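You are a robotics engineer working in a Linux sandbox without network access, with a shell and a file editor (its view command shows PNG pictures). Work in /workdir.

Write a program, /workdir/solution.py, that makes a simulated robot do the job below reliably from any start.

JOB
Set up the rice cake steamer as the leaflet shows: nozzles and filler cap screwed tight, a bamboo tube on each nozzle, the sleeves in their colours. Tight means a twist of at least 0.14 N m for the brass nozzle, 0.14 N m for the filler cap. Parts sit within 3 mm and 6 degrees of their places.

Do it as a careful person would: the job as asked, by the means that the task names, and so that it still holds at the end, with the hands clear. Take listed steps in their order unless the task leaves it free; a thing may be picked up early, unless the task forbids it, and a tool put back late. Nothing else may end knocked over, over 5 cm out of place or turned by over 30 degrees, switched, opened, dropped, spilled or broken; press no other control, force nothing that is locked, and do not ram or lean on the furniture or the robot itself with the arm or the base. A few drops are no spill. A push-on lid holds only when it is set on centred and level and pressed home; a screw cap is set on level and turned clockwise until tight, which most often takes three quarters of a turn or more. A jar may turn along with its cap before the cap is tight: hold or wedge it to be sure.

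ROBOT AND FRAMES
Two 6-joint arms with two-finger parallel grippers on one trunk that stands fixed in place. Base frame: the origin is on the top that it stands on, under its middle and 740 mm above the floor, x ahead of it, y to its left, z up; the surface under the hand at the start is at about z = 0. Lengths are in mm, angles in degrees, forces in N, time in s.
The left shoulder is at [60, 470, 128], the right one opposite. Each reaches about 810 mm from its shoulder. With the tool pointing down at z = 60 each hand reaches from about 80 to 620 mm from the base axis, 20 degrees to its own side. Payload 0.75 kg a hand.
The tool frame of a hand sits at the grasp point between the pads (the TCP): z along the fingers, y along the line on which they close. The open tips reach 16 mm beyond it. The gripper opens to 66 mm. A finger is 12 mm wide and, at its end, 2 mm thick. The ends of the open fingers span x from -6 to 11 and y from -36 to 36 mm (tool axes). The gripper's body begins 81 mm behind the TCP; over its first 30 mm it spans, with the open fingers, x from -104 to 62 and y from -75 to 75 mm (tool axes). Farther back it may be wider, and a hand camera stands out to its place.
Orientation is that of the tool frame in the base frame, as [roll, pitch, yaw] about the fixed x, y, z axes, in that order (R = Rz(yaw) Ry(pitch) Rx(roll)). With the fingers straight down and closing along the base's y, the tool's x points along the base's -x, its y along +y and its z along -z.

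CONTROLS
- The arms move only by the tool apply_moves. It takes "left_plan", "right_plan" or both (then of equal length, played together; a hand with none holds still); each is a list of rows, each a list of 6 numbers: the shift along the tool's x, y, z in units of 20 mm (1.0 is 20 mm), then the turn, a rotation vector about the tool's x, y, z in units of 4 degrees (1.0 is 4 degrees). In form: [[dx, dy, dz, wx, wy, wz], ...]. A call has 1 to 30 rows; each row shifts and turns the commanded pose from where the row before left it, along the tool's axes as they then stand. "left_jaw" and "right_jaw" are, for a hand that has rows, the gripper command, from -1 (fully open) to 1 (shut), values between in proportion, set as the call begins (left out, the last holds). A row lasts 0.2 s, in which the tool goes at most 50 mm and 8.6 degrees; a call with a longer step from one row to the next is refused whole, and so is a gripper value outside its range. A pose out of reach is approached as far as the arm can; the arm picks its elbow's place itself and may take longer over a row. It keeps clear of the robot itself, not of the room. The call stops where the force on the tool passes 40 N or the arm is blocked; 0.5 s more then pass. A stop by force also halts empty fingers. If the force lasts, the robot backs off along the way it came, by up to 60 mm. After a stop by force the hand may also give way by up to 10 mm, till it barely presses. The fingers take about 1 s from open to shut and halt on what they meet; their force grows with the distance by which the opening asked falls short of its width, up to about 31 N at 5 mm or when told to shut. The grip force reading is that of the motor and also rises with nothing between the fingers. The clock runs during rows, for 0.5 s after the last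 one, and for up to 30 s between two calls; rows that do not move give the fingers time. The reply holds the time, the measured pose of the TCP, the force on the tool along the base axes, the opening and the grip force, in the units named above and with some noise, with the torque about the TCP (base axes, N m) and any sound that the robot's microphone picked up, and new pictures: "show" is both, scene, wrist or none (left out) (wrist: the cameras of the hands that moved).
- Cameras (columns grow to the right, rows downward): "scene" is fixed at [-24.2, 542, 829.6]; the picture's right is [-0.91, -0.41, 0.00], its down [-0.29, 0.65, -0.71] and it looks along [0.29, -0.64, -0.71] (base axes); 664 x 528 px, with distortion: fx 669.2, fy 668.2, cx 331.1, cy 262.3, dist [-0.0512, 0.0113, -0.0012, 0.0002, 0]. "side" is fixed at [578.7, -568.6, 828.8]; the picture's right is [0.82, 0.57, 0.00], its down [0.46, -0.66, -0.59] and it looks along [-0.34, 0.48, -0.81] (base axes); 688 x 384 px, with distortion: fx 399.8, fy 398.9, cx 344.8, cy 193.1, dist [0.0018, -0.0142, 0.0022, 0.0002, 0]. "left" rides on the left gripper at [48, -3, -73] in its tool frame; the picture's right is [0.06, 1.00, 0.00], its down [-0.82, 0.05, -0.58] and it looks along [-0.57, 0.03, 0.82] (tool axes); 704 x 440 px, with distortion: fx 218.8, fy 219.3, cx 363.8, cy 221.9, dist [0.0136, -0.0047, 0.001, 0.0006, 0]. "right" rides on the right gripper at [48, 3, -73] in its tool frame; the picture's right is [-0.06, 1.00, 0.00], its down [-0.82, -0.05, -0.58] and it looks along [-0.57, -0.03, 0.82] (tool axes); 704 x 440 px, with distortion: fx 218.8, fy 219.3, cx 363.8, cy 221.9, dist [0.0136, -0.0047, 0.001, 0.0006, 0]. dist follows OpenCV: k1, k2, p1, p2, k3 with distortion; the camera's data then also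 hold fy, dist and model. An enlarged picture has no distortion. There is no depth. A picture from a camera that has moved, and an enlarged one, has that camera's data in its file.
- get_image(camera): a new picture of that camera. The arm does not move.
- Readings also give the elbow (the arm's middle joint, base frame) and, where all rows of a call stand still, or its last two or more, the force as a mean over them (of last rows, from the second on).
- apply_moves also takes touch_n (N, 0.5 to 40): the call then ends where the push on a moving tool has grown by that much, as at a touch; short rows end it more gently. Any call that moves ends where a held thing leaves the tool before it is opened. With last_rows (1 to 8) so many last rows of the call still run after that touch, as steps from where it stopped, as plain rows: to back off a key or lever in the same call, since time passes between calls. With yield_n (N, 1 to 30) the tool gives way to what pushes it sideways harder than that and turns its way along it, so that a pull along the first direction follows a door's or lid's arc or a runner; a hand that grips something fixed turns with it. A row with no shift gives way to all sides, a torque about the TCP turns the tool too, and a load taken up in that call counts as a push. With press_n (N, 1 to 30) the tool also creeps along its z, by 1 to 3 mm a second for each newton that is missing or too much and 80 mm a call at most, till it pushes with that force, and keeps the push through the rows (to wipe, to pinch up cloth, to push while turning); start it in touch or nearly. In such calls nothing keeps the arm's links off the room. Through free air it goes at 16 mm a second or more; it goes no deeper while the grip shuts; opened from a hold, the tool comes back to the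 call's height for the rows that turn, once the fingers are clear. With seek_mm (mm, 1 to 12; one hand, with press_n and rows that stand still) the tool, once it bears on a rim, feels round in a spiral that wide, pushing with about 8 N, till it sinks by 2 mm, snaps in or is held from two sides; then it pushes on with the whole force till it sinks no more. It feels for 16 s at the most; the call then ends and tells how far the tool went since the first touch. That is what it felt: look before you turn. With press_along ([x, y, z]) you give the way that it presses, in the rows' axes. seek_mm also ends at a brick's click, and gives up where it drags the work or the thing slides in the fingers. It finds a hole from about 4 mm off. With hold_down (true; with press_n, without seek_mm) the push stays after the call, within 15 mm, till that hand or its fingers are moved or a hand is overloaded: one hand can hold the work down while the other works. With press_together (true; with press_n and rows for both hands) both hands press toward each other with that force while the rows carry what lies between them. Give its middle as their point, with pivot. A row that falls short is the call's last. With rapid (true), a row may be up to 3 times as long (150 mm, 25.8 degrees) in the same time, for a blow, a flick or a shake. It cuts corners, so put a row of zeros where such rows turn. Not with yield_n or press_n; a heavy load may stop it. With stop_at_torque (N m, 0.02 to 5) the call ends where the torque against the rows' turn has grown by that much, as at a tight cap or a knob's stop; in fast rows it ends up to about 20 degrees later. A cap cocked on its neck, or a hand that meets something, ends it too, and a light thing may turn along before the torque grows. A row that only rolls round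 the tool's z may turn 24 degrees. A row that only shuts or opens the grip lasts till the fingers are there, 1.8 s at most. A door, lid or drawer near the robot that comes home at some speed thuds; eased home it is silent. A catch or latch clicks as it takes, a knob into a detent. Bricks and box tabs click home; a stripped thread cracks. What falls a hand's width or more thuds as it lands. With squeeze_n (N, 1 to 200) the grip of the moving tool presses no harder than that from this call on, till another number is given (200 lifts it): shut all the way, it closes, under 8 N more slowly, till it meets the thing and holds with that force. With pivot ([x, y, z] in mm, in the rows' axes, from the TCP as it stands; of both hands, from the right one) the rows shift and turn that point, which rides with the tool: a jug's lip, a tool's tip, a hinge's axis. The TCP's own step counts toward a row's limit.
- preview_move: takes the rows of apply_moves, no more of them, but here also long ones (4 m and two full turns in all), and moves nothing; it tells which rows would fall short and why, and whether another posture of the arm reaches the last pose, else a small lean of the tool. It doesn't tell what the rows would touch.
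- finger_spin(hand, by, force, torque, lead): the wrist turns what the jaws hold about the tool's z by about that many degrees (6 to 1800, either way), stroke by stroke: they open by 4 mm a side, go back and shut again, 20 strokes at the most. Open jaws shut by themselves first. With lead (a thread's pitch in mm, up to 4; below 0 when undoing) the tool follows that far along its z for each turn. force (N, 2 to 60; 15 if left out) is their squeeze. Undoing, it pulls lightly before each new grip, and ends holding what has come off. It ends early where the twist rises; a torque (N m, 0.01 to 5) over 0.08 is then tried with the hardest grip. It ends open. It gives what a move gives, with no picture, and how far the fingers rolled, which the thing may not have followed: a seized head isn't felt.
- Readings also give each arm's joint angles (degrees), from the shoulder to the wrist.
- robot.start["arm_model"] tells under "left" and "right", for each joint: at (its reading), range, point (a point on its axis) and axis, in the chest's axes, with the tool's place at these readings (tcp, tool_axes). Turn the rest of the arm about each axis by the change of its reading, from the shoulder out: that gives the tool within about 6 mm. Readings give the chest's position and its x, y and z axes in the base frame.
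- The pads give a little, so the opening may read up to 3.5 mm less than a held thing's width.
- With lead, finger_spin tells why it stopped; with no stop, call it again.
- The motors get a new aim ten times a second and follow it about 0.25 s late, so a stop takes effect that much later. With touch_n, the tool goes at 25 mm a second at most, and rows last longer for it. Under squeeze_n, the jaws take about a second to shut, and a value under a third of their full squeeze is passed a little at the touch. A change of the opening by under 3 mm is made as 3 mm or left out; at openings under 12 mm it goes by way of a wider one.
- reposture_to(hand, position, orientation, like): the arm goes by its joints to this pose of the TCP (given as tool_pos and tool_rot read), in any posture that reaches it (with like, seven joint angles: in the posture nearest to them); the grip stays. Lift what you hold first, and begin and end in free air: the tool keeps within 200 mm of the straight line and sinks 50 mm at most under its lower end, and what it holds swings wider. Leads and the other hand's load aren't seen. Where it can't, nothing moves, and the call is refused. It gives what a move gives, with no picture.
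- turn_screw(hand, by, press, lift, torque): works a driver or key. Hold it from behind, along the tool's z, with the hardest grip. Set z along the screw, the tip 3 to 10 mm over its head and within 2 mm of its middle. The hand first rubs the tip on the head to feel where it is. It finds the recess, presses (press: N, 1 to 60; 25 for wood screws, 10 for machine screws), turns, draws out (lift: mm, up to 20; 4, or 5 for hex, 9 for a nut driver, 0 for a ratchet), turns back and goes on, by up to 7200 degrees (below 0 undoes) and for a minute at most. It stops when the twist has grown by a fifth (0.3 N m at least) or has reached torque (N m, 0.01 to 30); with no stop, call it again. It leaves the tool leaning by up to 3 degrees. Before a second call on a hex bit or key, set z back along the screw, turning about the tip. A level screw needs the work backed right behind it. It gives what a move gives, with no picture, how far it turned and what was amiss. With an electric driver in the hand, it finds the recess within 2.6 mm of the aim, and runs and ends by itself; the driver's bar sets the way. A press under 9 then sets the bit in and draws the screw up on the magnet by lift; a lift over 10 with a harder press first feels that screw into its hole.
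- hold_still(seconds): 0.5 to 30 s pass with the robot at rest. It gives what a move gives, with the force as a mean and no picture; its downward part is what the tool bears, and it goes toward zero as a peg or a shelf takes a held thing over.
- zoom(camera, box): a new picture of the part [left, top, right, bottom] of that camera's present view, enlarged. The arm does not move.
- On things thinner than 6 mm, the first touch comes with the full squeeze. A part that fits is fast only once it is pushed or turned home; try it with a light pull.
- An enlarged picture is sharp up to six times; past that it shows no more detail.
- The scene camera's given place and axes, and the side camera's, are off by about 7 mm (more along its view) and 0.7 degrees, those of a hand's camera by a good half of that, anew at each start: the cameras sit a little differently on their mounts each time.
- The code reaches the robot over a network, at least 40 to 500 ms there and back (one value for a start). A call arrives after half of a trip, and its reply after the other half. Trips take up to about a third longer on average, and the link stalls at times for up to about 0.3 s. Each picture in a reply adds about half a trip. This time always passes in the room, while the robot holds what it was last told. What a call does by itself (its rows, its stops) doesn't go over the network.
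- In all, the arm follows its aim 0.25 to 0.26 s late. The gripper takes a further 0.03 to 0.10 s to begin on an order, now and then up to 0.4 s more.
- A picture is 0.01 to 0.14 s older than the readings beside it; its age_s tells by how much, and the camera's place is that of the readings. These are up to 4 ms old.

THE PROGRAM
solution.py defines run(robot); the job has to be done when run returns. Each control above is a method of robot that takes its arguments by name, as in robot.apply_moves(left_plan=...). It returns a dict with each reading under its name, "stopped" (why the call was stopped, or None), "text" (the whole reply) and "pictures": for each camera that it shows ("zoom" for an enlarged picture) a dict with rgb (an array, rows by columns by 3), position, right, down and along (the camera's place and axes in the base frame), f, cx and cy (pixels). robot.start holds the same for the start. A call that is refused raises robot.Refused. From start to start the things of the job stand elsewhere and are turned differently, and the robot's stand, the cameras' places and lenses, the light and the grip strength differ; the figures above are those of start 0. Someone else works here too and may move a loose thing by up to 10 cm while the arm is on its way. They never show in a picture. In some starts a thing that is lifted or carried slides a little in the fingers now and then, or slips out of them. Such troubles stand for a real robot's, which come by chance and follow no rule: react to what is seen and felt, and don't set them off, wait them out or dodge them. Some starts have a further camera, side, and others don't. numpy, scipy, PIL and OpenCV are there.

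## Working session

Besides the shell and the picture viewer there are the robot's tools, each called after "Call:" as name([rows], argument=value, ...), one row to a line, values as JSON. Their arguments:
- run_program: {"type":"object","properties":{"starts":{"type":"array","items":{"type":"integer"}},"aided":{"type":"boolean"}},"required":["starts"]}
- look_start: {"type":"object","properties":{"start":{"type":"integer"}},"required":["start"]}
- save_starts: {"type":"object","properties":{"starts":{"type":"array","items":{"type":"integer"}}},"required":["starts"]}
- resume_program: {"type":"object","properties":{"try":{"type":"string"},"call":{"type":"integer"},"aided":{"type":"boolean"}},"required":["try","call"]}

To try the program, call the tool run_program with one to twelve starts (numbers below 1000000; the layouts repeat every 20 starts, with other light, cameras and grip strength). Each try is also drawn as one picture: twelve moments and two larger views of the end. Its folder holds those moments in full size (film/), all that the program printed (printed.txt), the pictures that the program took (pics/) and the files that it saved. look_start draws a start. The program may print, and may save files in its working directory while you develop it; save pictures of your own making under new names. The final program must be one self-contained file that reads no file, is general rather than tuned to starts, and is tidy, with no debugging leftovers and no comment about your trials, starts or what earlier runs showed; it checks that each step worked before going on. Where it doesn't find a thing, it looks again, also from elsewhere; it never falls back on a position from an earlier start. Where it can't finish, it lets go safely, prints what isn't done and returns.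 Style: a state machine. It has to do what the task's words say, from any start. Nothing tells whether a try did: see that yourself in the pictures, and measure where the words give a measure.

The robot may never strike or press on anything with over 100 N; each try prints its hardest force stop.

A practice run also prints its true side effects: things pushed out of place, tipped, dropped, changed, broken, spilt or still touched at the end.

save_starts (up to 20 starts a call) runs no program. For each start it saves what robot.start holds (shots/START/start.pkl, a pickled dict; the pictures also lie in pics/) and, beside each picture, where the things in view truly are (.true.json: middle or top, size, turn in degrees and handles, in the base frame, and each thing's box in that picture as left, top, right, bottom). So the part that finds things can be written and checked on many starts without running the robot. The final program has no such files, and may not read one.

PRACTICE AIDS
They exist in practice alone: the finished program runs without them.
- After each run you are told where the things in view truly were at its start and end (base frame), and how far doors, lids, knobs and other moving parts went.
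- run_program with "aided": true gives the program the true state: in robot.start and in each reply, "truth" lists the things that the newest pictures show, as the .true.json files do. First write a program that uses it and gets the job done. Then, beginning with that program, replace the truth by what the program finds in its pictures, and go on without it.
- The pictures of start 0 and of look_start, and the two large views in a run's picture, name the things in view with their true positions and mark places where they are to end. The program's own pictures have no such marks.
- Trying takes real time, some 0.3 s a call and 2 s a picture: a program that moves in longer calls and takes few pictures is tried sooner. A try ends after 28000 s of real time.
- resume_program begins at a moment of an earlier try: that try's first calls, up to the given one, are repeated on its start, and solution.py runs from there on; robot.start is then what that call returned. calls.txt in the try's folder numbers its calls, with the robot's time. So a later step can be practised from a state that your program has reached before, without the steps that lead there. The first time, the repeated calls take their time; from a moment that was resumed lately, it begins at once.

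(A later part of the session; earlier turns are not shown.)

Call:
run_program(starts=[300,301,302,303,305,306,307,308,309,310,311,312], aided=true)

```text
start 300: the program ran to its end; ended at 1668 s after 856 calls; force stops 0; side effects: none; picture: runs/024_start300/film.png
truly, at the start (base frame, mm): steamer boiler middle [351.0, -104.0, 45.0], turned -89.0 degrees; bamboo tube middle [61.0, -337.0, 55.0], turned -66.0 degrees; red rattan sleeve middle [360.0, -304.0, 24.0], turned -95.0 degrees; bamboo tube middle [353.0, -384.0, 59.0], turned -95.0 degrees; yellow rattan sleeve middle [450.0, -312.0, 24.0], turned -95.0 degrees; bamboo tube middle [443.0, -392.0, 59.0], turned -95.0 degrees; green rattan sleeve middle [271.0, -297.0, 24.0], turned -95.0 degrees; brass nozzle middle [285.0, 100.0, 22.0], turned -91.0 degrees; brass nozzle middle [336.0, 174.0, 22.0], turned -91.0 degrees; brass nozzle middle [395.0, 98.0, 22.0], turned -91.0 degrees; filler cap middle [441.0, 173.0, 14.0], turned -91.0 degrees; nozzle tray middle [356.0, 139.0, 7.0], turned -91.0 degrees; bamboo tray middle [357.0, -344.0, 9.0], turned -95.0 degrees; rice cake steamer leaflet middle [630.0, -136.0, 133.0], turned -92.0 degrees
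truly, at the end (base frame, mm): steamer boiler middle [351.0, -115.0, 45.0], turned -98.0 degrees; bamboo tube middle [61.0, -337.0, 55.0], turned -66.0 degrees; red rattan sleeve middle [361.0, -304.0, 24.0], turned -95.0 degrees; bamboo tube middle [371.0, -68.0, 148.0], turned -71.0 degrees; yellow rattan sleeve middle [450.0, -312.0, 24.0], turned -95.0 degrees; bamboo tube middle [405.0, -122.0, 149.0], turned -42.0 degrees; green rattan sleeve middle [271.0, -297.0, 24.0], turned -95.0 degrees; brass nozzle middle [358.0, -166.0, 96.0], turned 8.0 degrees; brass nozzle middle [371.0, -67.0, 96.0], turned -87.0 degrees; brass nozzle middle [403.0, -122.0, 96.0], turned -92.0 degrees; filler cap middle [304.0, -108.0, 88.0], turned 78.0 degrees; bamboo tray middle [357.0, -344.0, 9.0], turned -95.0 degrees; soy sauce cruet middle [400.0, 680.0, 171.0], turned -90.0 degrees; polvoron press leaflet middle [413.0, 780.0, 443.0], turned -90.0 degrees; nozzle tray middle [356.0, 139.0, 7.0], turned -91.0 degrees
Setback: the tube is not home
Setback: the tube is not on the boiler
Setback: not to be seen: the tube
Setback: not to be seen: the tube
Setback: not to be seen: the tube
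Setback: not to be seen: the tube
Setback: not to be seen: the tube
Setback: not to be seen: the tube
Setback: not to be seen: the tube
Not done: the tube at place 2, the tube at place 3, the sleeve at place 1, the sleeve at place 2, the sleeve at place 3
cpu 175

start 301: the program ran to its end; ended at 910 s after 641 calls; force stops 0; side effects: none; picture: runs/024_start301/film.png
truly, at the start (base frame, mm): steamer boiler middle [305.0, -51.0, 45.0], turned -91.0 degrees; bamboo tube middle [142.0, -340.0, 55.0], turned 44.0 degrees; red rattan sleeve middle [320.0, -261.0, 24.0], turned -87.0 degrees; bamboo tube middle [325.0, -340.0, 59.0], turned -87.0 degrees; yellow rattan sleeve middle [410.0, -255.0, 24.0], turned -87.0 degrees; bamboo tube middle [414.0, -335.0, 59.0], turned -87.0 degrees; green rattan sleeve middle [132.0, -236.0, 20.0], turned 54.0 degrees; brass nozzle middle [223.0, 180.0, 22.0], turned -103.0 degrees; brass nozzle middle [288.0, 242.0, 22.0], turned -103.0 degrees; brass nozzle middle [330.0, 156.0, 22.0], turned -103.0 degrees; filler cap middle [390.0, 219.0, 14.0], turned -103.0 degrees; nozzle tray middle [300.0, 204.0, 7.0], turned -103.0 degrees; rice cake steamer leaflet middle [580.0, -55.0, 133.0], turned -90.0 degrees; bamboo tray middle [322.0, -300.0, 9.0], turned -87.0 degrees
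truly, at the end (base frame, mm): steamer boiler middle [304.0, -49.0, 45.0], turned -91.0 degrees; bamboo tube middle [317.0, -100.0, 148.0], turned -78.0 degrees; red rattan sleeve middle [320.0, 2.0, 150.0], turned -150.0 degrees; bamboo tube middle [319.0, 1.0, 148.0], turned -61.0 degrees; yellow rattan sleeve middle [356.0, -50.0, 150.0], turned -42.0 degrees; bamboo tube middle [356.0, -50.0, 148.0], turned -30.0 degrees; green rattan sleeve middle [316.0, -99.0, 150.0], turned 38.0 degrees; brass nozzle middle [356.0, -50.0, 96.0], turned -28.0 degrees; brass nozzle middle [319.0, 1.0, 96.0], turned 40.0 degrees; brass nozzle middle [317.0, -100.0, 96.0], turned 73.0 degrees; filler cap middle [256.0, -48.0, 88.0], turned 18.0 degrees; bamboo tray middle [322.0, -300.0, 9.0], turned -87.0 degrees; nozzle tray middle [300.0, 204.0, 7.0], turned -103.0 degrees; polvoron press leaflet middle [363.0, 830.0, 443.0], turned -90.0 degrees
The steamer is set up.
cpu 70

start 302: the program ran to its end; ended at 1015 s after 653 calls; force stops 3, the hardest at 40 N; side effects: none; picture: runs/024_start302/film.png
truly, at the start (base frame, mm): steamer boiler middle [266.0, 55.0, 45.0], turned -90.0 degrees; bamboo tube middle [218.0, -267.0, 59.0], turned -139.0 degrees; red rattan sleeve middle [313.0, -158.0, 24.0], turned -89.0 degrees; bamboo tube middle [314.0, -238.0, 59.0], turned -89.0 degrees; yellow rattan sleeve middle [403.0, -157.0, 24.0], turned -89.0 degrees; bamboo tube middle [404.0, -237.0, 59.0], turned -89.0 degrees; green rattan sleeve middle [134.0, -279.0, 20.0], turned 132.0 degrees; brass nozzle middle [210.0, 265.0, 22.0], turned -96.0 degrees; brass nozzle middle [268.0, 335.0, 22.0], turned -96.0 degrees; brass nozzle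 middle [320.0, 253.0, 22.0], turned -96.0 degrees; filler cap middle [372.0, 323.0, 14.0], turned -96.0 degrees; bamboo tray middle [314.0, -198.0, 9.0], turned -89.0 degrees; rice cake steamer leaflet middle [567.0, -7.0, 133.0], turned -90.0 degrees; nozzle tray middle [284.0, 298.0, 7.0], turned -96.0 degrees
truly, at the end (base frame, mm): steamer boiler middle [264.0, 58.0, 45.0], turned -90.0 degrees; bamboo tube middle [279.0, 108.0, 148.0], turned -153.0 degrees; red rattan sleeve middle [279.0, 108.0, 150.0], turned -63.0 degrees; bamboo tube middle [316.0, 58.0, 148.0], turned -27.0 degrees; yellow rattan sleeve middle [317.0, 58.0, 150.0], turned -45.0 degrees; bamboo tube middle [277.0, 8.0, 148.0], turned -75.0 degrees; green rattan sleeve middle [278.0, 8.0, 150.0], turned 71.0 degrees; brass nozzle middle [278.0, 8.0, 96.0], turned 47.0 degrees; brass nozzle middle [316.0, 58.0, 96.0], turned 25.0 degrees; brass nozzle middle [278.0, 109.0, 96.0], turned 39.0 degrees; filler cap middle [216.0, 58.0, 88.0], turned 13.0 degrees; nozzle tray middle [284.0, 298.0, 7.0], turned -96.0 degrees; bamboo tray middle [314.0, -197.0, 9.0], turned -89.0 degrees; chilli pot lid middle [350.0, -795.0, 132.0], turned -90.0 degrees
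Setback: the tube slid in the fingers
Setback: the right arm stopped in row 1 (right hand): the force on the tool passed its limit at 40 N (the readings are from after the stop); the commanded pose is now the measured one
Setback: the left arm stopped in row 1 (left hand): the force on the tool passed its limit at 40 N (the readings are from after the stop); the commanded pose is now the measured one
Setback: the right arm stopped in row 2 (right hand): the force on the tool passed its limit at 40 N (the readings are from after the stop); the commanded pose is now the measured one
Setback: the red sleeve is not where it was
The steamer is set up.
cpu 79

start 303: the program ran to its end; ended at 1251 s after 775 calls; force stops 0; side effects: none; picture: runs/024_start303/film.png
truly, at the start (base frame, mm): steamer boiler middle [248.0, -5.0, 45.0], turned -92.0 degrees; bamboo tube middle [198.0, -281.0, 59.0], turned -129.0 degrees; red rattan sleeve middle [255.0, -213.0, 24.0], turned -88.0 degrees; bamboo tube middle [257.0, -293.0, 59.0], turned -88.0 degrees; yellow rattan sleeve middle [345.0, -210.0, 24.0], turned -88.0 degrees; bamboo tube middle [347.0, -290.0, 59.0], turned -88.0 degrees; green rattan sleeve middle [56.0, -234.0, 20.0], turned 63.0 degrees; brass nozzle middle [168.0, 209.0, 22.0], turned -95.0 degrees; brass nozzle middle [224.0, 279.0, 22.0], turned -95.0 degrees; brass nozzle middle [277.0, 199.0, 22.0], turned -95.0 degrees; filler cap middle [329.0, 270.0, 14.0], turned -95.0 degrees; bamboo tray middle [256.0, -253.0, 9.0], turned -88.0 degrees; rice cake steamer leaflet middle [531.0, 22.0, 133.0], turned -93.0 degrees; nozzle tray middle [241.0, 243.0, 7.0], turned -95.0 degrees
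truly, at the end (base frame, mm): steamer boiler middle [243.0, 3.0, 45.0], turned -95.0 degrees; bamboo tube middle [294.0, -2.0, 149.0], turned -29.0 degrees; red rattan sleeve middle [255.0, -213.0, 24.0], turned -88.0 degrees; bamboo tube middle [253.0, -49.0, 149.0], turned -92.0 degrees; yellow rattan sleeve middle [345.0, -210.0, 24.0], turned -88.0 degrees; bamboo tube middle [261.0, 52.0, 148.0], turned -52.0 degrees; green rattan sleeve middle [56.0, -234.0, 20.0], turned 63.0 degrees; brass nozzle middle [252.0, -48.0, 96.0], turned 52.0 degrees; brass nozzle middle [295.0, -1.0, 96.0], turned 44.0 degrees; brass nozzle middle [261.0, 52.0, 96.0], turned 42.0 degrees; filler cap middle [195.0, 7.0, 88.0], turned -47.0 degrees; bamboo tray middle [256.0, -253.0, 9.0], turned -88.0 degrees; nozzle tray middle [241.0, 243.0, 7.0], turned -95.0 degrees
Setback: the tube is not on the boiler
Setback: not to be seen: the tube
Setback: not to be seen: the tube
Setback: not to be seen: the tube
Setback: not to be seen: the tube
Setback: not to be seen: the tube
Setback: not to be seen: the tube
Setback: the tube is not where it was
Setback: not to be seen: the tube
Not done: the tube at place 3, the sleeve at place 1, the sleeve at place 2, the sleeve at place 3
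cpu 155

start 305: the program ran to its end; ended at 1101 s after 712 calls; force stops 1, the hardest at 40 N; side effects: none; picture: runs/024_start305/film.png
truly, at the start (base frame, mm): steamer boiler middle [316.0, -60.0, 45.0], turned -88.0 degrees; bamboo tube middle [283.0, -288.0, 59.0], turned -147.0 degrees; red rattan sleeve middle [355.0, -250.0, 24.0], turned -90.0 degrees; bamboo tube middle [355.0, -330.0, 59.0], turned -90.0 degrees; yellow rattan sleeve middle [445.0, -250.0, 24.0], turned -90.0 degrees; bamboo tube middle [445.0, -330.0, 59.0], turned -90.0 degrees; green rattan sleeve middle [191.0, -248.0, 20.0], turned 115.0 degrees; brass nozzle middle [262.0, 171.0, 22.0], turned -102.0 degrees; brass nozzle middle [326.0, 234.0, 22.0], turned -102.0 degrees; brass nozzle middle [369.0, 148.0, 22.0], turned -102.0 degrees; filler cap middle [429.0, 212.0, 14.0], turned -102.0 degrees; bamboo tray middle [355.0, -290.0, 9.0], turned -90.0 degrees; nozzle tray middle [338.0, 196.0, 7.0], turned -102.0 degrees; rice cake steamer leaflet middle [616.0, -48.0, 133.0], turned -91.0 degrees
truly, at the end (base frame, mm): steamer boiler middle [315.0, -66.0, 45.0], turned -91.0 degrees; bamboo tube middle [329.0, -16.0, 148.0], turned -105.0 degrees; red rattan sleeve middle [329.0, -16.0, 150.0], turned -165.0 degrees; bamboo tube middle [367.0, -66.0, 148.0], turned -63.0 degrees; yellow rattan sleeve middle [367.0, -67.0, 150.0], turned -46.0 degrees; bamboo tube middle [328.0, -116.0, 148.0], turned -75.0 degrees; green rattan sleeve middle [327.0, -116.0, 150.0], turned 109.0 degrees; brass nozzle middle [329.0, -16.0, 96.0], turned 47.0 degrees; brass nozzle middle [367.0, -67.0, 96.0], turned -61.0 degrees; brass nozzle middle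 [328.0, -116.0, 96.0], turned 35.0 degrees; filler cap middle [267.0, -65.0, 88.0], turned 23.0 degrees; bamboo tray middle [353.0, -289.0, 9.0], turned -90.0 degrees; nozzle tray middle [338.0, 196.0, 7.0], turned -102.0 degrees; soy sauce cruet middle [400.0, 730.0, 171.0], turned -90.0 degrees
Setback: the right arm stopped in row 1 (right hand): the force on the tool passed its limit at 40 N (the readings are from after the stop); the commanded pose is now the measured one
Setback: the tube slid in the fingers
The steamer is set up.
cpu 79

start 306: the program ran to its end; ended at 909 s after 635 calls; force stops 1, the hardest at 96 N; side effects: none; picture: runs/024_start306/film.png
truly, at the start (base frame, mm): steamer boiler middle [262.0, -60.0, 45.0], turned -17.0 degrees; bamboo tube middle [228.0, -315.0, 59.0], turned -78.0 degrees; red rattan sleeve middle [294.0, -245.0, 24.0], turned -91.0 degrees; bamboo tube middle [294.0, -325.0, 59.0], turned -91.0 degrees; yellow rattan sleeve middle [384.0, -246.0, 24.0], turned -91.0 degrees; bamboo tube middle [384.0, -326.0, 59.0], turned -91.0 degrees; green rattan sleeve middle [134.0, -263.0, 20.0], turned 72.0 degrees; brass nozzle middle [228.0, 153.0, 22.0], turned -98.0 degrees; brass nozzle middle [287.0, 220.0, 22.0], turned -98.0 degrees; brass nozzle middle [337.0, 138.0, 22.0], turned -98.0 degrees; filler cap middle [391.0, 206.0, 14.0], turned -98.0 degrees; nozzle tray middle [302.0, 183.0, 7.0], turned -98.0 degrees; rice cake steamer leaflet middle [579.0, -26.0, 133.0], turned -89.0 degrees; bamboo tray middle [294.0, -285.0, 9.0], turned -91.0 degrees
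truly, at the end (base frame, mm): steamer boiler middle [263.0, -59.0, 45.0], turned -17.0 degrees; bamboo tube middle [315.0, -60.0, 148.0], turned 10.0 degrees; red rattan sleeve middle [219.0, -31.0, 150.0], turned -107.0 degrees; bamboo tube middle [219.0, -31.0, 148.0], turned -78.0 degrees; yellow rattan sleeve middle [279.0, -8.0, 150.0], turned -78.0 degrees; bamboo tube middle [278.0, -9.0, 148.0], turned -49.0 degrees; green rattan sleeve middle [315.0, -60.0, 150.0], turned 101.0 degrees; brass nozzle middle [278.0, -9.0, 96.0], turned 42.0 degrees; brass nozzle middle [219.0, -31.0, 96.0], turned 30.0 degrees; brass nozzle middle [315.0, -60.0, 96.0], turned 38.0 degrees; filler cap middle [249.0, -105.0, 88.0], turned 26.0 degrees; bamboo tray middle [294.0, -285.0, 9.0], turned -91.0 degrees; nozzle tray middle [303.0, 183.0, 7.0], turned -98.0 degrees
Setback: the right arm stopped in row 2 (right hand): the force on the tool passed its limit at 96 N (the readings are from after the stop); the commanded pose is now the measured one
The steamer is set up.
cpu 69

start 307: the program ran to its end; ended at 3212 s after 2148 calls; force stops 0; side effects: none; picture: runs/024_start307/film.png
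truly, at the start (base frame, mm): steamer boiler middle [382.0, -54.0, 45.0], turned -87.0 degrees; bamboo tube middle [296.0, -293.0, 59.0], turned 175.0 degrees; red rattan sleeve middle [358.0, -257.0, 24.0], turned -89.0 degrees; bamboo tube middle [359.0, -337.0, 59.0], turned -89.0 degrees; yellow rattan sleeve middle [448.0, -256.0, 24.0], turned -89.0 degrees; bamboo tube middle [449.0, -336.0, 59.0], turned -89.0 degrees; green rattan sleeve middle [182.0, -331.0, 20.0], turned -130.0 degrees; brass nozzle middle [263.0, 171.0, 22.0], turned -98.0 degrees; brass nozzle middle [322.0, 239.0, 22.0], turned -98.0 degrees; brass nozzle middle [372.0, 156.0, 22.0], turned -98.0 degrees; filler cap middle [427.0, 224.0, 14.0], turned -98.0 degrees; nozzle tray middle [338.0, 201.0, 7.0], turned -98.0 degrees; bamboo tray middle [358.0, -297.0, 9.0], turned -89.0 degrees; rice cake steamer leaflet middle [630.0, -6.0, 133.0], turned -87.0 degrees
truly, at the end (base frame, mm): steamer boiler middle [366.0, -73.0, 45.0], turned -81.0 degrees; bamboo tube middle [296.0, -293.0, 59.0], turned 175.0 degrees; red rattan sleeve middle [358.0, -257.0, 24.0], turned -89.0 degrees; bamboo tube middle [359.0, -337.0, 59.0], turned -89.0 degrees; yellow rattan sleeve middle [448.0, -256.0, 24.0], turned -89.0 degrees; bamboo tube middle [449.0, -336.0, 59.0], turned -89.0 degrees; green rattan sleeve middle [182.0, -331.0, 20.0], turned -130.0 degrees; brass nozzle middle [325.0, 208.0, 22.0], turned -108.0 degrees; brass nozzle middle [396.0, 263.0, 22.0], turned -108.0 degrees; brass nozzle middle [430.0, 173.0, 22.0], turned -108.0 degrees; filler cap middle [452.0, 231.0, 14.0], turned -105.0 degrees; bamboo tray middle [358.0, -297.0, 9.0], turned -89.0 degrees; nozzle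 tray middle [404.0, 224.0, 7.0], turned -108.0 degrees; soy sauce cruet middle [400.0, 730.0, 171.0], turned -90.0 degrees
Setback: the right arm stopped in row 3 (right hand): the held thing left the tool; the commanded pose is now the measured one
Not done: the cap at place 4, the nozzle at place 3, the nozzle at place 2, the nozzle at place 1, the tube at place 1, the tube at place 2, the tube at place 3, the sleeve at place 1, the sleeve at place 2, the sleeve at place 3
cpu 233

start 308: the program ran to its end; ended at 956 s after 588 calls; force stops 0; side effects: none; picture: runs/024_start308/film.png
truly, at the start (base frame, mm): steamer boiler middle [342.0, 61.0, 45.0], turned -177.0 degrees; bamboo tube middle [116.0, -159.0, 55.0], turned -21.0 degrees; red rattan sleeve middle [366.0, -162.0, 24.0], turned -86.0 degrees; bamboo tube middle [371.0, -242.0, 59.0], turned -86.0 degrees; yellow rattan sleeve middle [456.0, -156.0, 24.0], turned -86.0 degrees; bamboo tube middle [461.0, -236.0, 59.0], turned -86.0 degrees; green rattan sleeve middle [158.0, -243.0, 20.0], turned 132.0 degrees; brass nozzle middle [278.0, 239.0, 22.0], turned -93.0 degrees; brass nozzle middle [332.0, 311.0, 22.0], turned -93.0 degrees; brass nozzle middle [388.0, 233.0, 22.0], turned -93.0 degrees; filler cap middle [437.0, 305.0, 14.0], turned -93.0 degrees; bamboo tray middle [369.0, -202.0, 9.0], turned -86.0 degrees; nozzle tray middle [350.0, 275.0, 7.0], turned -93.0 degrees; rice cake steamer leaflet middle [640.0, 39.0, 133.0], turned -90.0 degrees
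truly, at the end (base frame, mm): steamer boiler middle [335.0, 73.0, 45.0], turned -176.0 degrees; bamboo tube middle [386.0, 62.0, 148.0], turned 14.0 degrees; red rattan sleeve middle [387.0, 63.0, 150.0], turned -8.0 degrees; bamboo tube middle [286.0, 56.0, 148.0], turned -66.0 degrees; yellow rattan sleeve middle [339.0, 22.0, 150.0], turned -68.0 degrees; bamboo tube middle [339.0, 22.0, 149.0], turned -36.0 degrees; green rattan sleeve middle [286.0, 56.0, 150.0], turned 47.0 degrees; brass nozzle middle [338.0, 21.0, 96.0], turned 44.0 degrees; brass nozzle middle [386.0, 62.0, 96.0], turned 41.0 degrees; brass nozzle middle [286.0, 56.0, 96.0], turned 22.0 degrees; filler cap middle [332.0, 121.0, 88.0], turned 19.0 degrees; nozzle tray middle [350.0, 275.0, 7.0], turned -93.0 degrees; bamboo tray middle [369.0, -202.0, 9.0], turned -86.0 degrees
The steamer is set up.
cpu 71

start 309: the program ran to its end; ended at 815 s after 584 calls; force stops 0; side effects: none; picture: runs/024_start309/film.png
truly, at the start (base frame, mm): steamer boiler middle [203.0, -16.0, 45.0], turned -171.0 degrees; bamboo tube middle [82.0, -310.0, 55.0], turned -107.0 degrees; red rattan sleeve middle [255.0, -200.0, 24.0], turned -90.0 degrees; bamboo tube middle [255.0, -280.0, 59.0], turned -90.0 degrees; yellow rattan sleeve middle [345.0, -200.0, 24.0], turned -90.0 degrees; bamboo tube middle [345.0, -280.0, 59.0], turned -90.0 degrees; green rattan sleeve middle [91.0, -231.0, 20.0], turned -3.0 degrees; brass nozzle middle [185.0, 185.0, 22.0], turned -94.0 degrees; brass nozzle middle [240.0, 257.0, 22.0], turned -94.0 degrees; brass nozzle middle [294.0, 178.0, 22.0], turned -94.0 degrees; filler cap middle [344.0, 249.0, 14.0], turned -94.0 degrees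; nozzle tray middle [257.0, 220.0, 7.0], turned -94.0 degrees; bamboo tray middle [255.0, -240.0, 9.0], turned -90.0 degrees; rice cake steamer leaflet middle [520.0, -76.0, 133.0], turned -91.0 degrees
truly, at the end (base frame, mm): steamer boiler middle [202.0, -14.0, 45.0], turned -172.0 degrees; bamboo tube middle [210.0, -65.0, 148.0], turned 155.0 degrees; red rattan sleeve middle [253.0, -20.0, 150.0], turned -97.0 degrees; bamboo tube middle [254.0, -20.0, 148.0], turned -54.0 degrees; yellow rattan sleeve middle [209.0, -64.0, 150.0], turned -37.0 degrees; bamboo tube middle [154.0, -34.0, 148.0], turned -69.0 degrees; green rattan sleeve middle [154.0, -34.0, 150.0], turned 49.0 degrees; brass nozzle middle [210.0, -65.0, 96.0], turned 48.0 degrees; brass nozzle middle [254.0, -20.0, 96.0], turned -49.0 degrees; brass nozzle middle [155.0, -34.0, 96.0], turned 17.0 degrees; filler cap middle [195.0, 34.0, 88.0], turned 34.0 degrees; bamboo tray middle [255.0, -240.0, 9.0], turned -90.0 degrees; nozzle tray middle [257.0, 220.0, 7.0], turned -94.0 degrees; soy sauce cruet middle [300.0, 780.0, 171.0], turned -90.0 degrees; vinegar cruet middle [390.0, 780.0, 171.0], turned -90.0 degrees
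Setback: the boiler is not where it was
Setback: the tube is not home
The steamer is set up.
cpu 78

start 310: the program ran to its end; ended at 869 s after 591 calls; force stops 0; side effects: none; picture: runs/024_start310/film.png
truly, at the start (base frame, mm): steamer boiler middle [229.0, -6.0, 45.0], turned -91.0 degrees; bamboo tube middle [184.0, -296.0, 59.0], turned 100.0 degrees; red rattan sleeve middle [255.0, -200.0, 24.0], turned -90.0 degrees; bamboo tube middle [255.0, -280.0, 59.0], turned -90.0 degrees; yellow rattan sleeve middle [345.0, -200.0, 24.0], turned -90.0 degrees; bamboo tube middle [345.0, -280.0, 59.0], turned -90.0 degrees; green rattan sleeve middle [85.0, -212.0, 20.0], turned -20.0 degrees; brass nozzle middle [187.0, 188.0, 22.0], turned -79.0 degrees; brass nozzle middle [221.0, 272.0, 22.0], turned -79.0 degrees; brass nozzle middle [295.0, 210.0, 22.0], turned -79.0 degrees; filler cap middle [324.0, 292.0, 14.0], turned -79.0 degrees; bamboo tray middle [255.0, -240.0, 9.0], turned -90.0 degrees; rice cake steamer leaflet middle [530.0, 14.0, 133.0], turned -86.0 degrees; nozzle tray middle [248.0, 241.0, 7.0], turned -79.0 degrees
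truly, at the end (base frame, mm): steamer boiler middle [227.0, -2.0, 45.0], turned -91.0 degrees; bamboo tube middle [279.0, -3.0, 148.0], turned -161.0 degrees; red rattan sleeve middle [241.0, 49.0, 150.0], turned -62.0 degrees; bamboo tube middle [239.0, -52.0, 148.0], turned -90.0 degrees; yellow rattan sleeve middle [279.0, -2.0, 150.0], turned -62.0 degrees; bamboo tube middle [242.0, 49.0, 148.0], turned -50.0 degrees; green rattan sleeve middle [239.0, -52.0, 150.0], turned -51.0 degrees; brass nozzle middle [240.0, -52.0, 96.0], turned 67.0 degrees; brass nozzle middle [279.0, -3.0, 96.0], turned 56.0 degrees; brass nozzle middle [242.0, 48.0, 96.0], turned 53.0 degrees; filler cap middle [179.0, -1.0, 88.0], turned 29.0 degrees; nozzle tray middle [248.0, 241.0, 7.0], turned -79.0 degrees; bamboo tray middle [255.0, -240.0, 9.0], turned -90.0 degrees
Setback: the tube slid in the fingers
Setback: the tube slid in the fingers
The steamer is set up.
cpu 69

start 311: the program ran to its end; ended at 1090 s after 640 calls; force stops 0; side effects: none; picture: runs/024_start311/film.png
truly, at the start (base frame, mm): steamer boiler middle [331.0, -6.0, 45.0], turned 167.0 degrees; bamboo tube middle [263.0, -268.0, 59.0], turned -90.0 degrees; red rattan sleeve middle [353.0, -188.0, 24.0], turned -90.0 degrees; bamboo tube middle [353.0, -268.0, 59.0], turned -90.0 degrees; yellow rattan sleeve middle [443.0, -188.0, 24.0], turned -90.0 degrees; bamboo tube middle [443.0, -268.0, 59.0], turned -90.0 degrees; green rattan sleeve middle [125.0, -274.0, 20.0], turned 0.0 degrees; brass nozzle middle [262.0, 189.0, 22.0], turned -90.0 degrees; brass nozzle middle [312.0, 264.0, 22.0], turned -90.0 degrees; brass nozzle middle [372.0, 189.0, 22.0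], turned -90.0 degrees; filler cap middle [417.0, 264.0, 14.0], turned -90.0 degrees; bamboo tray middle [353.0, -228.0, 9.0], turned -90.0 degrees; nozzle tray middle [332.0, 229.0, 7.0], turned -90.0 degrees; rice cake steamer leaflet middle [620.0, -3.0, 133.0], turned -87.0 degrees
truly, at the end (base frame, mm): steamer boiler middle [329.0, -10.0, 45.0], turned 160.0 degrees; bamboo tube middle [371.0, -40.0, 148.0], turned -67.0 degrees; red rattan sleeve middle [372.0, -40.0, 150.0], turned -110.0 degrees; bamboo tube middle [277.0, -6.0, 148.0], turned -67.0 degrees; yellow rattan sleeve middle [311.0, -58.0, 150.0], turned -49.0 degrees; bamboo tube middle [311.0, -58.0, 148.0], turned -52.0 degrees; green rattan sleeve middle [277.0, -6.0, 150.0], turned -5.0 degrees; brass nozzle middle [371.0, -40.0, 96.0], turned 20.0 degrees; brass nozzle middle [311.0, -59.0, 96.0], turned -20.0 degrees; brass nozzle middle [277.0, -5.0, 96.0], turned 24.0 degrees; filler cap middle [345.0, 35.0, 88.0], turned 16.0 degrees; nozzle tray middle [332.0, 229.0, 7.0], turned -90.0 degrees; bamboo tray middle [353.0, -228.0, 9.0], turned -90.0 degrees; salt shaker middle [400.0, -770.0, 158.0], turned -90.0 degrees
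The steamer is set up.
cpu 80

start 312: the program ran to its end; ended at 973 s after 547 calls; force stops 0; side effects: none; picture: runs/024_start312/film.png
truly, at the start (base frame, mm): steamer boiler middle [323.0, 69.0, 45.0], turned 179.0 degrees; bamboo tube middle [196.0, -280.0, 55.0], turned -176.0 degrees; red rattan sleeve middle [349.0, -140.0, 24.0], turned -88.0 degrees; bamboo tube middle [352.0, -220.0, 59.0], turned -88.0 degrees; yellow rattan sleeve middle [439.0, -137.0, 24.0], turned -88.0 degrees; bamboo tube middle [442.0, -217.0, 59.0], turned -88.0 degrees; green rattan sleeve middle [274.0, -144.0, 24.0], turned 48.0 degrees; brass nozzle middle [278.0, 271.0, 22.0], turned -99.0 degrees; brass nozzle middle [339.0, 337.0, 22.0], turned -99.0 degrees; brass nozzle middle [386.0, 254.0, 22.0], turned -99.0 degrees; filler cap middle [443.0, 321.0, 14.0], turned -99.0 degrees; bamboo tray middle [351.0, -180.0, 9.0], turned -88.0 degrees; nozzle tray middle [353.0, 300.0, 7.0], turned -99.0 degrees; rice cake steamer leaflet middle [630.0, 57.0, 133.0], turned -92.0 degrees
truly, at the end (base frame, mm): steamer boiler middle [322.0, 70.0, 45.0], turned 180.0 degrees; bamboo tube middle [196.0, -280.0, 55.0], turned -176.0 degrees; red rattan sleeve middle [349.0, -140.0, 24.0], turned -88.0 degrees; bamboo tube middle [352.0, -220.0, 59.0], turned -88.0 degrees; yellow rattan sleeve middle [439.0, -137.0, 24.0], turned -88.0 degrees; bamboo tube middle [442.0, -217.0, 59.0], turned -88.0 degrees; green rattan sleeve middle [274.0, -144.0, 24.0], turned 48.0 degrees; brass nozzle middle [322.0, 18.0, 96.0], turned 54.0 degrees; brass nozzle middle [339.0, 337.0, 22.0], turned -99.0 degrees; brass nozzle middle [372.0, 56.0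, 103.0], turned 27.0 degrees; filler cap middle [323.0, 118.0, 88.0], turned 5.0 degrees; nozzle tray middle [353.0, 300.0, 7.0], turned -99.0 degrees; bamboo tray middle [351.0, -180.0, 9.0], turned -88.0 degrees
Setback: the left arm stopped in row 24 (left hand): the held thing left the tool; the commanded pose is now the measured one
Setback: not to be seen: the nozzle
Setback: not to be seen: the nozzle
Setback: not to be seen: the nozzle
Setback: not to be seen: the nozzle
Setback: not to be seen: the nozzle
Setback: not to be seen: the nozzle
Setback: not to be seen: the nozzle
Setback: not to be seen: the nozzle
Not done: the nozzle at place 1, the nozzle at place 3, the tube at place 1, the tube at place 3, the tube at place 2, the sleeve at place 1, the sleeve at place 3, the sleeve at place 2
cpu 154
```

```bash
cd /workdir && cp -r src dev/src024 && n=$(grep -n "SETBACK" runs/024_start306/log.txt | head -1 | cut -d: -f1) && sed -n "$((n-28)),$((n+22))p" runs/024_start306/log.txt | cut -c1-190
```

```text
 > enter #476 t715 right
  glide r [224.4 -29.1 172. ] F[1. 3. 6.] tw0.05 o29.6 miss [ 1.6  0.5 -0.8] rot [-0.9  0.1 -0.3] 
  > sight_held #477 t717 right
   fit #478 0.87 n51 rot [-0.2  0.   0. ] d [ 0.   0.4 -0.3] at [223.6 -30.7 127.8] tilt 0.9 | bamboo tube [-3.  2. -1.] tilt 1
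  glide r [222.2 -30.6 163.4] F[ 5. 15.  2.] tw0.02 o29.6 miss [-0.5 -0.1 -2.6] rot [ 0.1 -0.   0.2] 
  glide r [224.  -30.9 162.3] F[-0. -0.  4.] tw-0.00 o29.6 miss [ 1.3 -0.3  1.2] rot [ 0.3 -0.   0.1] 
  glide r [223.7 -30.7 161.7] F[-1. -6.  0.] tw0.00 o29.6 miss [ 1.  -0.1  0.7] rot [ 0.2 -0.1  0.1] 
  glide r [221.  -30.3 159.3] F[ -4. -12.  -4.] tw-0.02 o29.6 miss [-1.8 -0.4 -1.7] rot [-0.7  0.1  0.1] 
  glide r [222.1 -29.6 159.6] F[ 4. 15.  1.] tw0.03 o29.6 miss [-0.7  0.6 -1.4] rot [-0.3  0.  -0.4] 
  glide r [222.9 -30.9 159.6] F[ 5. 15.  1.] tw0.05 o29.6 miss [ 0.2 -0.3 -1.4] rot [ 0.1 -0.   0.1] 
  glide r [223.4 -30.1 155.2] F[0. 1. 9.] tw-0.04 o29.6 miss [0.7 0.4 1.1] rot [ 0.1 -0.   0.2] 
  glide r [223.5 -30.  155. ] F[2. 3. 6.] tw0.02 o29.6 miss [0.7 0.4 1. ] rot [ 0.2 -0.2  0.1] f4
KEPT k486_fasten call 486
> fasten #486 t726
 > push #486 t726 right tube
  glide r [223.  -30.6 154.4] F[1. 4. 6.] tw0.04 o29.6 miss [ 0.3  0.1 -0.6] rot [ 0.1  0.1 -0.4] f9
  glide r [222.4 -31.5 151.9] F[ 1.  3. 13.] tw0.03 o29.6 miss [-0.4 -0.8 -2.5] rot [-0.4  0.2 -0.1] f12
  glide r [221.7 -32.4 149.5] F[ 4. 10. 14.] tw-0.03 o29.6 miss [-1.  -1.8 -2.4] rot [-0.5  0.4 -0. ] f13
  glide r [221.5 -32.4 145.2] F[ 2.  2. 14.] tw-0.02 o29.6 miss [-1.2 -1.7 -4.3] rot [-0.5  0.1 -0. ] f14
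  glide r [221.7 -32.4 138.2] F[ 0.  1. 16.] tw-0.02 o29.6 miss [-1.  -1.7 -7. ] rot [-1.2  0.4  0.2] f15
  glide r [221.7 -32.5 138.1] F[ 3.  9. 15.] tw0.03 o29.6 miss [-1.  -1.8 -0.2] rot [-0.   0.1  0.3] f16
  glide r [222.  -32.  135.6] F[ -5. -12.  20.] tw0.04 o29.6 miss [-0.7 -1.3 -2.5] rot [-0.4  0.2 -0. ] f19
  glide r [222.  -32.  135.6] F[-2. -3. 21.] tw0.01 o29.6 miss [-0.7 -1.3 -0. ] rot [-0.4  0.2 -0. ] f20
  glide r [222.  -31.9 135.5] F[-1. -1. 26.] tw0.01 o29.6 miss [-0.7 -1.2 -0. ] rot [-0.5  0.  -0.1] f23
  glide r [222.  -31.8 135.4] F[-0.  1. 30.] tw0.08 o29.6 miss [-0.7 -1.2 -0.2] rot [-0.1 -0.2 -0.1] f26
  glide r [222.1 -31.9 135.3] F[ -6. -13.  26.] tw-0.01 o29.6 miss [-0.6 -1.2 -0.1] rot [0.  0.2 0. ] f29
  glide r [222.  -31.8 135.3] F[ -6. -16.  29.] tw0.01 o29.6 miss [-0.7 -1.1 -0. ] rot [0.  0.2 0. ] f31
  glide r [222.  -31.7 135.3] F[ -6. -15.  27.] tw-0.05 o29.6 miss [-0.7 -1.1 -0. ] rot [-0.3  0.1  0.1] f31
  SETBACK the right arm stopped in row 2 (right hand): the force on the tool passed its limit at 96 N (the readings are from after the stop); the commanded pose is now the measured one #500 
KEPT k500_recover call 500
> recover #500 t740
 > get_clear #500 t740 left
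  > withdraw #500 t740 left
 > get_clear #500 t740 right
  > withdraw #500 t740 right
   glide r [220.6 -35.5 121. ] F[ 0.  1. -7.] tw0.05 o44.7 miss [-0.4 -0.7 -4.6] rot [-0.3  0.2  0.1] 
   glide r [221.4 -36.2 218.9] F[-2. -6. -6.] tw0.04 o44.7 miss [ 0.4 -1.4 -0.7] rot [-0.2  0.1 -0.2] 
KEPT k502_choose call 502
> choose #502 t744
> take_hold #502 t744
 > inspect #502 t744 right tube
  travel r [217.2 -99.6 250.4] F[ 3. 10.  5.] tw0.01 o65.5 [69. -6. 92. -4. 74. 11.]
  > sight_boiler #503 t745 right
   fit #504 0.89 n326 rot [ 0.1  0.1 -0. ] d [ 0.   0.5 -0.1] at [265.8 -59.   -0.1] tilt 0.2 | steamer boil [-3.  0.  7.] tilt 0
  fit #504 0.91 n97 rot [-0.2  0.1  0. ] d [ 0.1 -0.2 -0.4] at [221.9 -31.9  93. ] tilt 0.2 | bamboo tube [-3. -0.  0.] tilt 0
  fit #504 0.51 n97 rot [ 0.5 -0.2 -0. ] d [-0.1 -0.8  0.5] at [222.2 -31.2  96.9] tilt 0.6 | bamboo tube [-3. -0. -4.] tilt 0
 > approach #504 t745 right tube
  travel r [222.6 -33.5 253.3] F[ -5. -15.  -8.] tw0.02 o44.7 [73. 19. 57. -6. 98. 46.]
  glide r [221.8 -31.3 216.4] F[ 5. 18.  6.] tw0.03 o44.7 miss [-0.2  0.5 -0.6] rot [-0.2 -0.1 -0. ] 
  > follow #506 t750 right tube
   fit #507 0.87 n144 rot [ 0.1  0.1 -0. ] d [-0.4 -0.2  0.8] at [221.5 -32.   93.7] tilt 0.2 | bamboo tube [-3. -0. -1.] tilt 0
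```

```bash
cd /workdir && for s in 302 305; do for n in $(grep -n "SETBACK.*force" runs/024_start$s/log.txt | cut -d: -f1); do echo "== $s $n"; sed -n "$((n-9)),$((n+3))p" runs/024_start$s/log.txt | cut -c1-170; done; done
```

```text
== 302 651
  glide r [276.7 104.2 150.3] F[ 1.  4. 14.] tw-0.04 o29.2 miss [-0.4 -0.4 -0.4] rot [-0.3 -0.2 -0.1] f10
  glide r [276.6 103.6 148.6] F[ 0.  1. 13.] tw0.09 o29.6 miss [-0.6 -0.9 -1.7] rot [-0.1  0.4  0.5] f13
  glide r [276.3 103.4 137.2] F[-1. -2. 15.] tw-0.05 o29.6 miss [ -0.9  -1.2 -11.3] rot [-1.4  0.3  0.1] f16
  glide r [275.9 103.2 137.2] F[ 4. 10. 18.] tw0.03 o29.6 miss [-1.2 -1.4  0.1] rot [-0.4 -0.  -0.1] f17
  glide r [276.  103.2 136.9] F[ -8. -17.  21.] tw0.08 o29.6 miss [-1.1 -1.4 -0.3] rot [-0.1  0.1  0.1] f20
  glide r [276.  103.3 136.9] F[ -7. -17.  27.] tw-0.04 o29.6 miss [-1.1 -1.3  0. ] rot [-0.1  0.1  0.2] f23
  glide r [276.  103.3 136.9] F[ -9. -20.  22.] tw-0.00 o29.6 miss [-1.1 -1.2  0. ] rot [-0.3  0.1  0.2] f26
  glide r [276.2 103.1 136.5] F[-10. -24.  30.] tw-0.02 o29.2 miss [-0.9 -1.4 -0.3] rot [-0.6 -0.2  0.1] f29
  glide r [276.3 103.2 136.6] F[-4. -7. 32.] tw0.09 o29.2 miss [-0.8 -1.4  0.1] rot [-0.5  0.1  0.3] f31
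  SETBACK the right arm stopped in row 1 (right hand): the force on the tool passed its limit at 40 N (the readings are from after the stop); the commanded pose is now th
KEPT k361_recover call 361
> recover #361 t598
 > get_clear #361 t598 left
== 302 692
  glide l [278.  108.4 138.1] F[ 6. -9.  8.] tw0.04 o29.6 miss [0.3 0.2 0. ] rot [ 0. -0. -0.] f9
  glide l [278.1 108.4 138. ] F[ 1. -2. 13.] tw-0.03 o29.6 miss [ 0.3  0.2 -0.1] rot [-0.1 -0.1  0.1] f12
  glide l [278.1 108.4 137.9] F[-5.  7. 13.] tw-0.03 o29.6 miss [ 0.3  0.2 -0.1] rot [ 0.2 -0.   0.1] f15
  glide l [278.  108.5 137.9] F[ 5. -7. 18.] tw0.01 o29.6 miss [0.3 0.2 0. ] rot [-0.3 -0.3  0.1] f18
  glide l [278.3 108.3 137.7] F[-5.  8. 20.] tw0.04 o29.6 miss [ 0.6  0.1 -0.2] rot [ 0.4 -0.   0.1] f21
  glide l [278.2 108.4 137.7] F[ 4. -8. 22.] tw0.05 o29.6 miss [ 0.5  0.2 -0. ] rot [-0.1 -0.2  0.1] f24
  glide l [277.9 108.6 132.9] F[-5.  7. 23.] tw0.07 o29.6 miss [ 0.2  0.3 -4.8] rot [0.6 0.2 0.1] f27
  glide l [277.9 108.6 132.9] F[  6. -10.  31.] tw0.09 o29.6 miss [0.2 0.4 0. ] rot [0.3 0.1 0. ] f28
  glide l [277.9 108.7 132.9] F[  7. -11.  30.] tw0.05 o29.6 miss [0.2 0.5 0. ] rot [ 0.2 -0.1  0. ] f31
  SETBACK the left arm stopped in row 1 (left hand): the force on the tool passed its limit at 40 N (the readings are from after the stop); the commanded pose is now the 
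KEPT k384_recover call 384
> recover #384 t631
 > get_clear #384 t631 left
== 302 869
  glide r [276.   7. 151.] F[ 3.  6. 14.] tw-0.03 o29.6 miss [-0.9 -0.2 -0.9] rot [-0.3  0.1  0.3] f15
  glide r [275.2   5.4 144.9] F[ 2.  8. 16.] tw0.01 o29.6 miss [-1.6 -1.8 -6.1] rot [-0.8  0.2  0.1] f18
  glide r [274.9   4.4 139.8] F[ 2.  5. 16.] tw0.06 o29.6 miss [-2.  -2.9 -5.1] rot [-0.9  0.4  0. ] f19
  glide r [274.9   4.7 138.8] F[-3. -4. 20.] tw-0.01 o29.6 miss [-2.  -2.6 -1. ] rot [-0.8  0.4  0. ] f20
  glide r [276.5   7.3 136.3] F[ 2.  8. 26.] tw-0.00 o29.6 miss [-0.4  0.1 -2.5] rot [-0.1 -0.1 -0. ] f23
  glide r [276.4   7.4 136.3] F[ 3.  9. 24.] tw0.08 o29.6 miss [-0.4  0.1  0.1] rot [ 0. -0. -0.] f24
  glide r [276.2   7.1 134.7] F[-5. -8. 23.] tw0.00 o29.6 miss [-0.7 -0.1 -1.7] rot [-0.3  0.1  0.3] f27
  glide r [276.2   7.2 134.6] F[ 5. 16. 35.] tw0.01 o29.6 miss [-0.7 -0.  -0.1] rot [-0.2  0.   0.3] f30
  glide r [276.2   7.1 134.6] F[ 6. 16. 31.] tw0.06 o29.6 miss [-0.6 -0.1 -0. ] rot [-0.1 -0.   0.3] f31
  SETBACK the right arm stopped in row 2 (right hand): the force on the tool passed its limit at 40 N (the readings are from after the stop); the commanded pose is now th
KEPT k493_recover call 493
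> recover #493 t767
 > get_clear #493 t767 left
== 305 783
  glide r [337.9  -9.6 152.1] F[-4. -9. 13.] tw0.08 o29.4 miss [ 1.7  1.7 -3.2] rot [-0.4  0.3  0.3] f12
  glide r [336.8 -11.2 151.7] F[10. 15. 15.] tw0.03 o29.4 miss [ 0.6  0.1 -0.5] rot [-0.2 -0.2  0.1] f13
  glide r [336.4 -12.2 151. ] F[ 5.  7. 16.] tw0.12 o29.4 miss [ 0.2 -0.9 -0.7] rot [-0.  -0.2  0. ] f16
  glide r [336.4 -13.3 142.1] F[ -4. -10.  16.] tw0.03 o29.4 miss [ 0.2 -2.  -8.9] rot [-0.9  1.  -0.4] f19
  glide r [336.2 -13.7 141.7] F[ 6.  9. 20.] tw-0.03 o29.4 miss [ 0.  -2.4 -0.4] rot [-0.3  0.7 -0.4] f20
  glide r [335.7 -13.8 138.5] F[ 4.  4. 23.] tw-0.06 o29.4 miss [-0.4 -2.5 -3.3] rot [-0.6 -0.1  0.1] f23
  glide r [335.7 -12.8 135.6] F[ 1.  1. 34.] tw0.05 o29.4 miss [-0.5 -1.5 -2.9] rot [-0.5  0.2  0.3] f24
  glide r [335.8 -12.8 135.4] F[ 2.  3. 18.] tw0.06 o29.4 miss [-0.4 -1.5 -0.2] rot [-0.3  0.2  0.3] f25
  glide r [335.7 -12.7 135.6] F[ -8. -14.  36.] tw0.08 o29.4 miss [-0.5 -1.4  0.1] rot [-0.1 -0.   0.3] f28
  SETBACK the right arm stopped in row 1 (right hand): the force on the tool passed its limit at 40 N (the readings are from after the stop); the commanded pose is now th
KEPT k476_recover call 476
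> recover #476 t787
 > get_clear #476 t787 left
```

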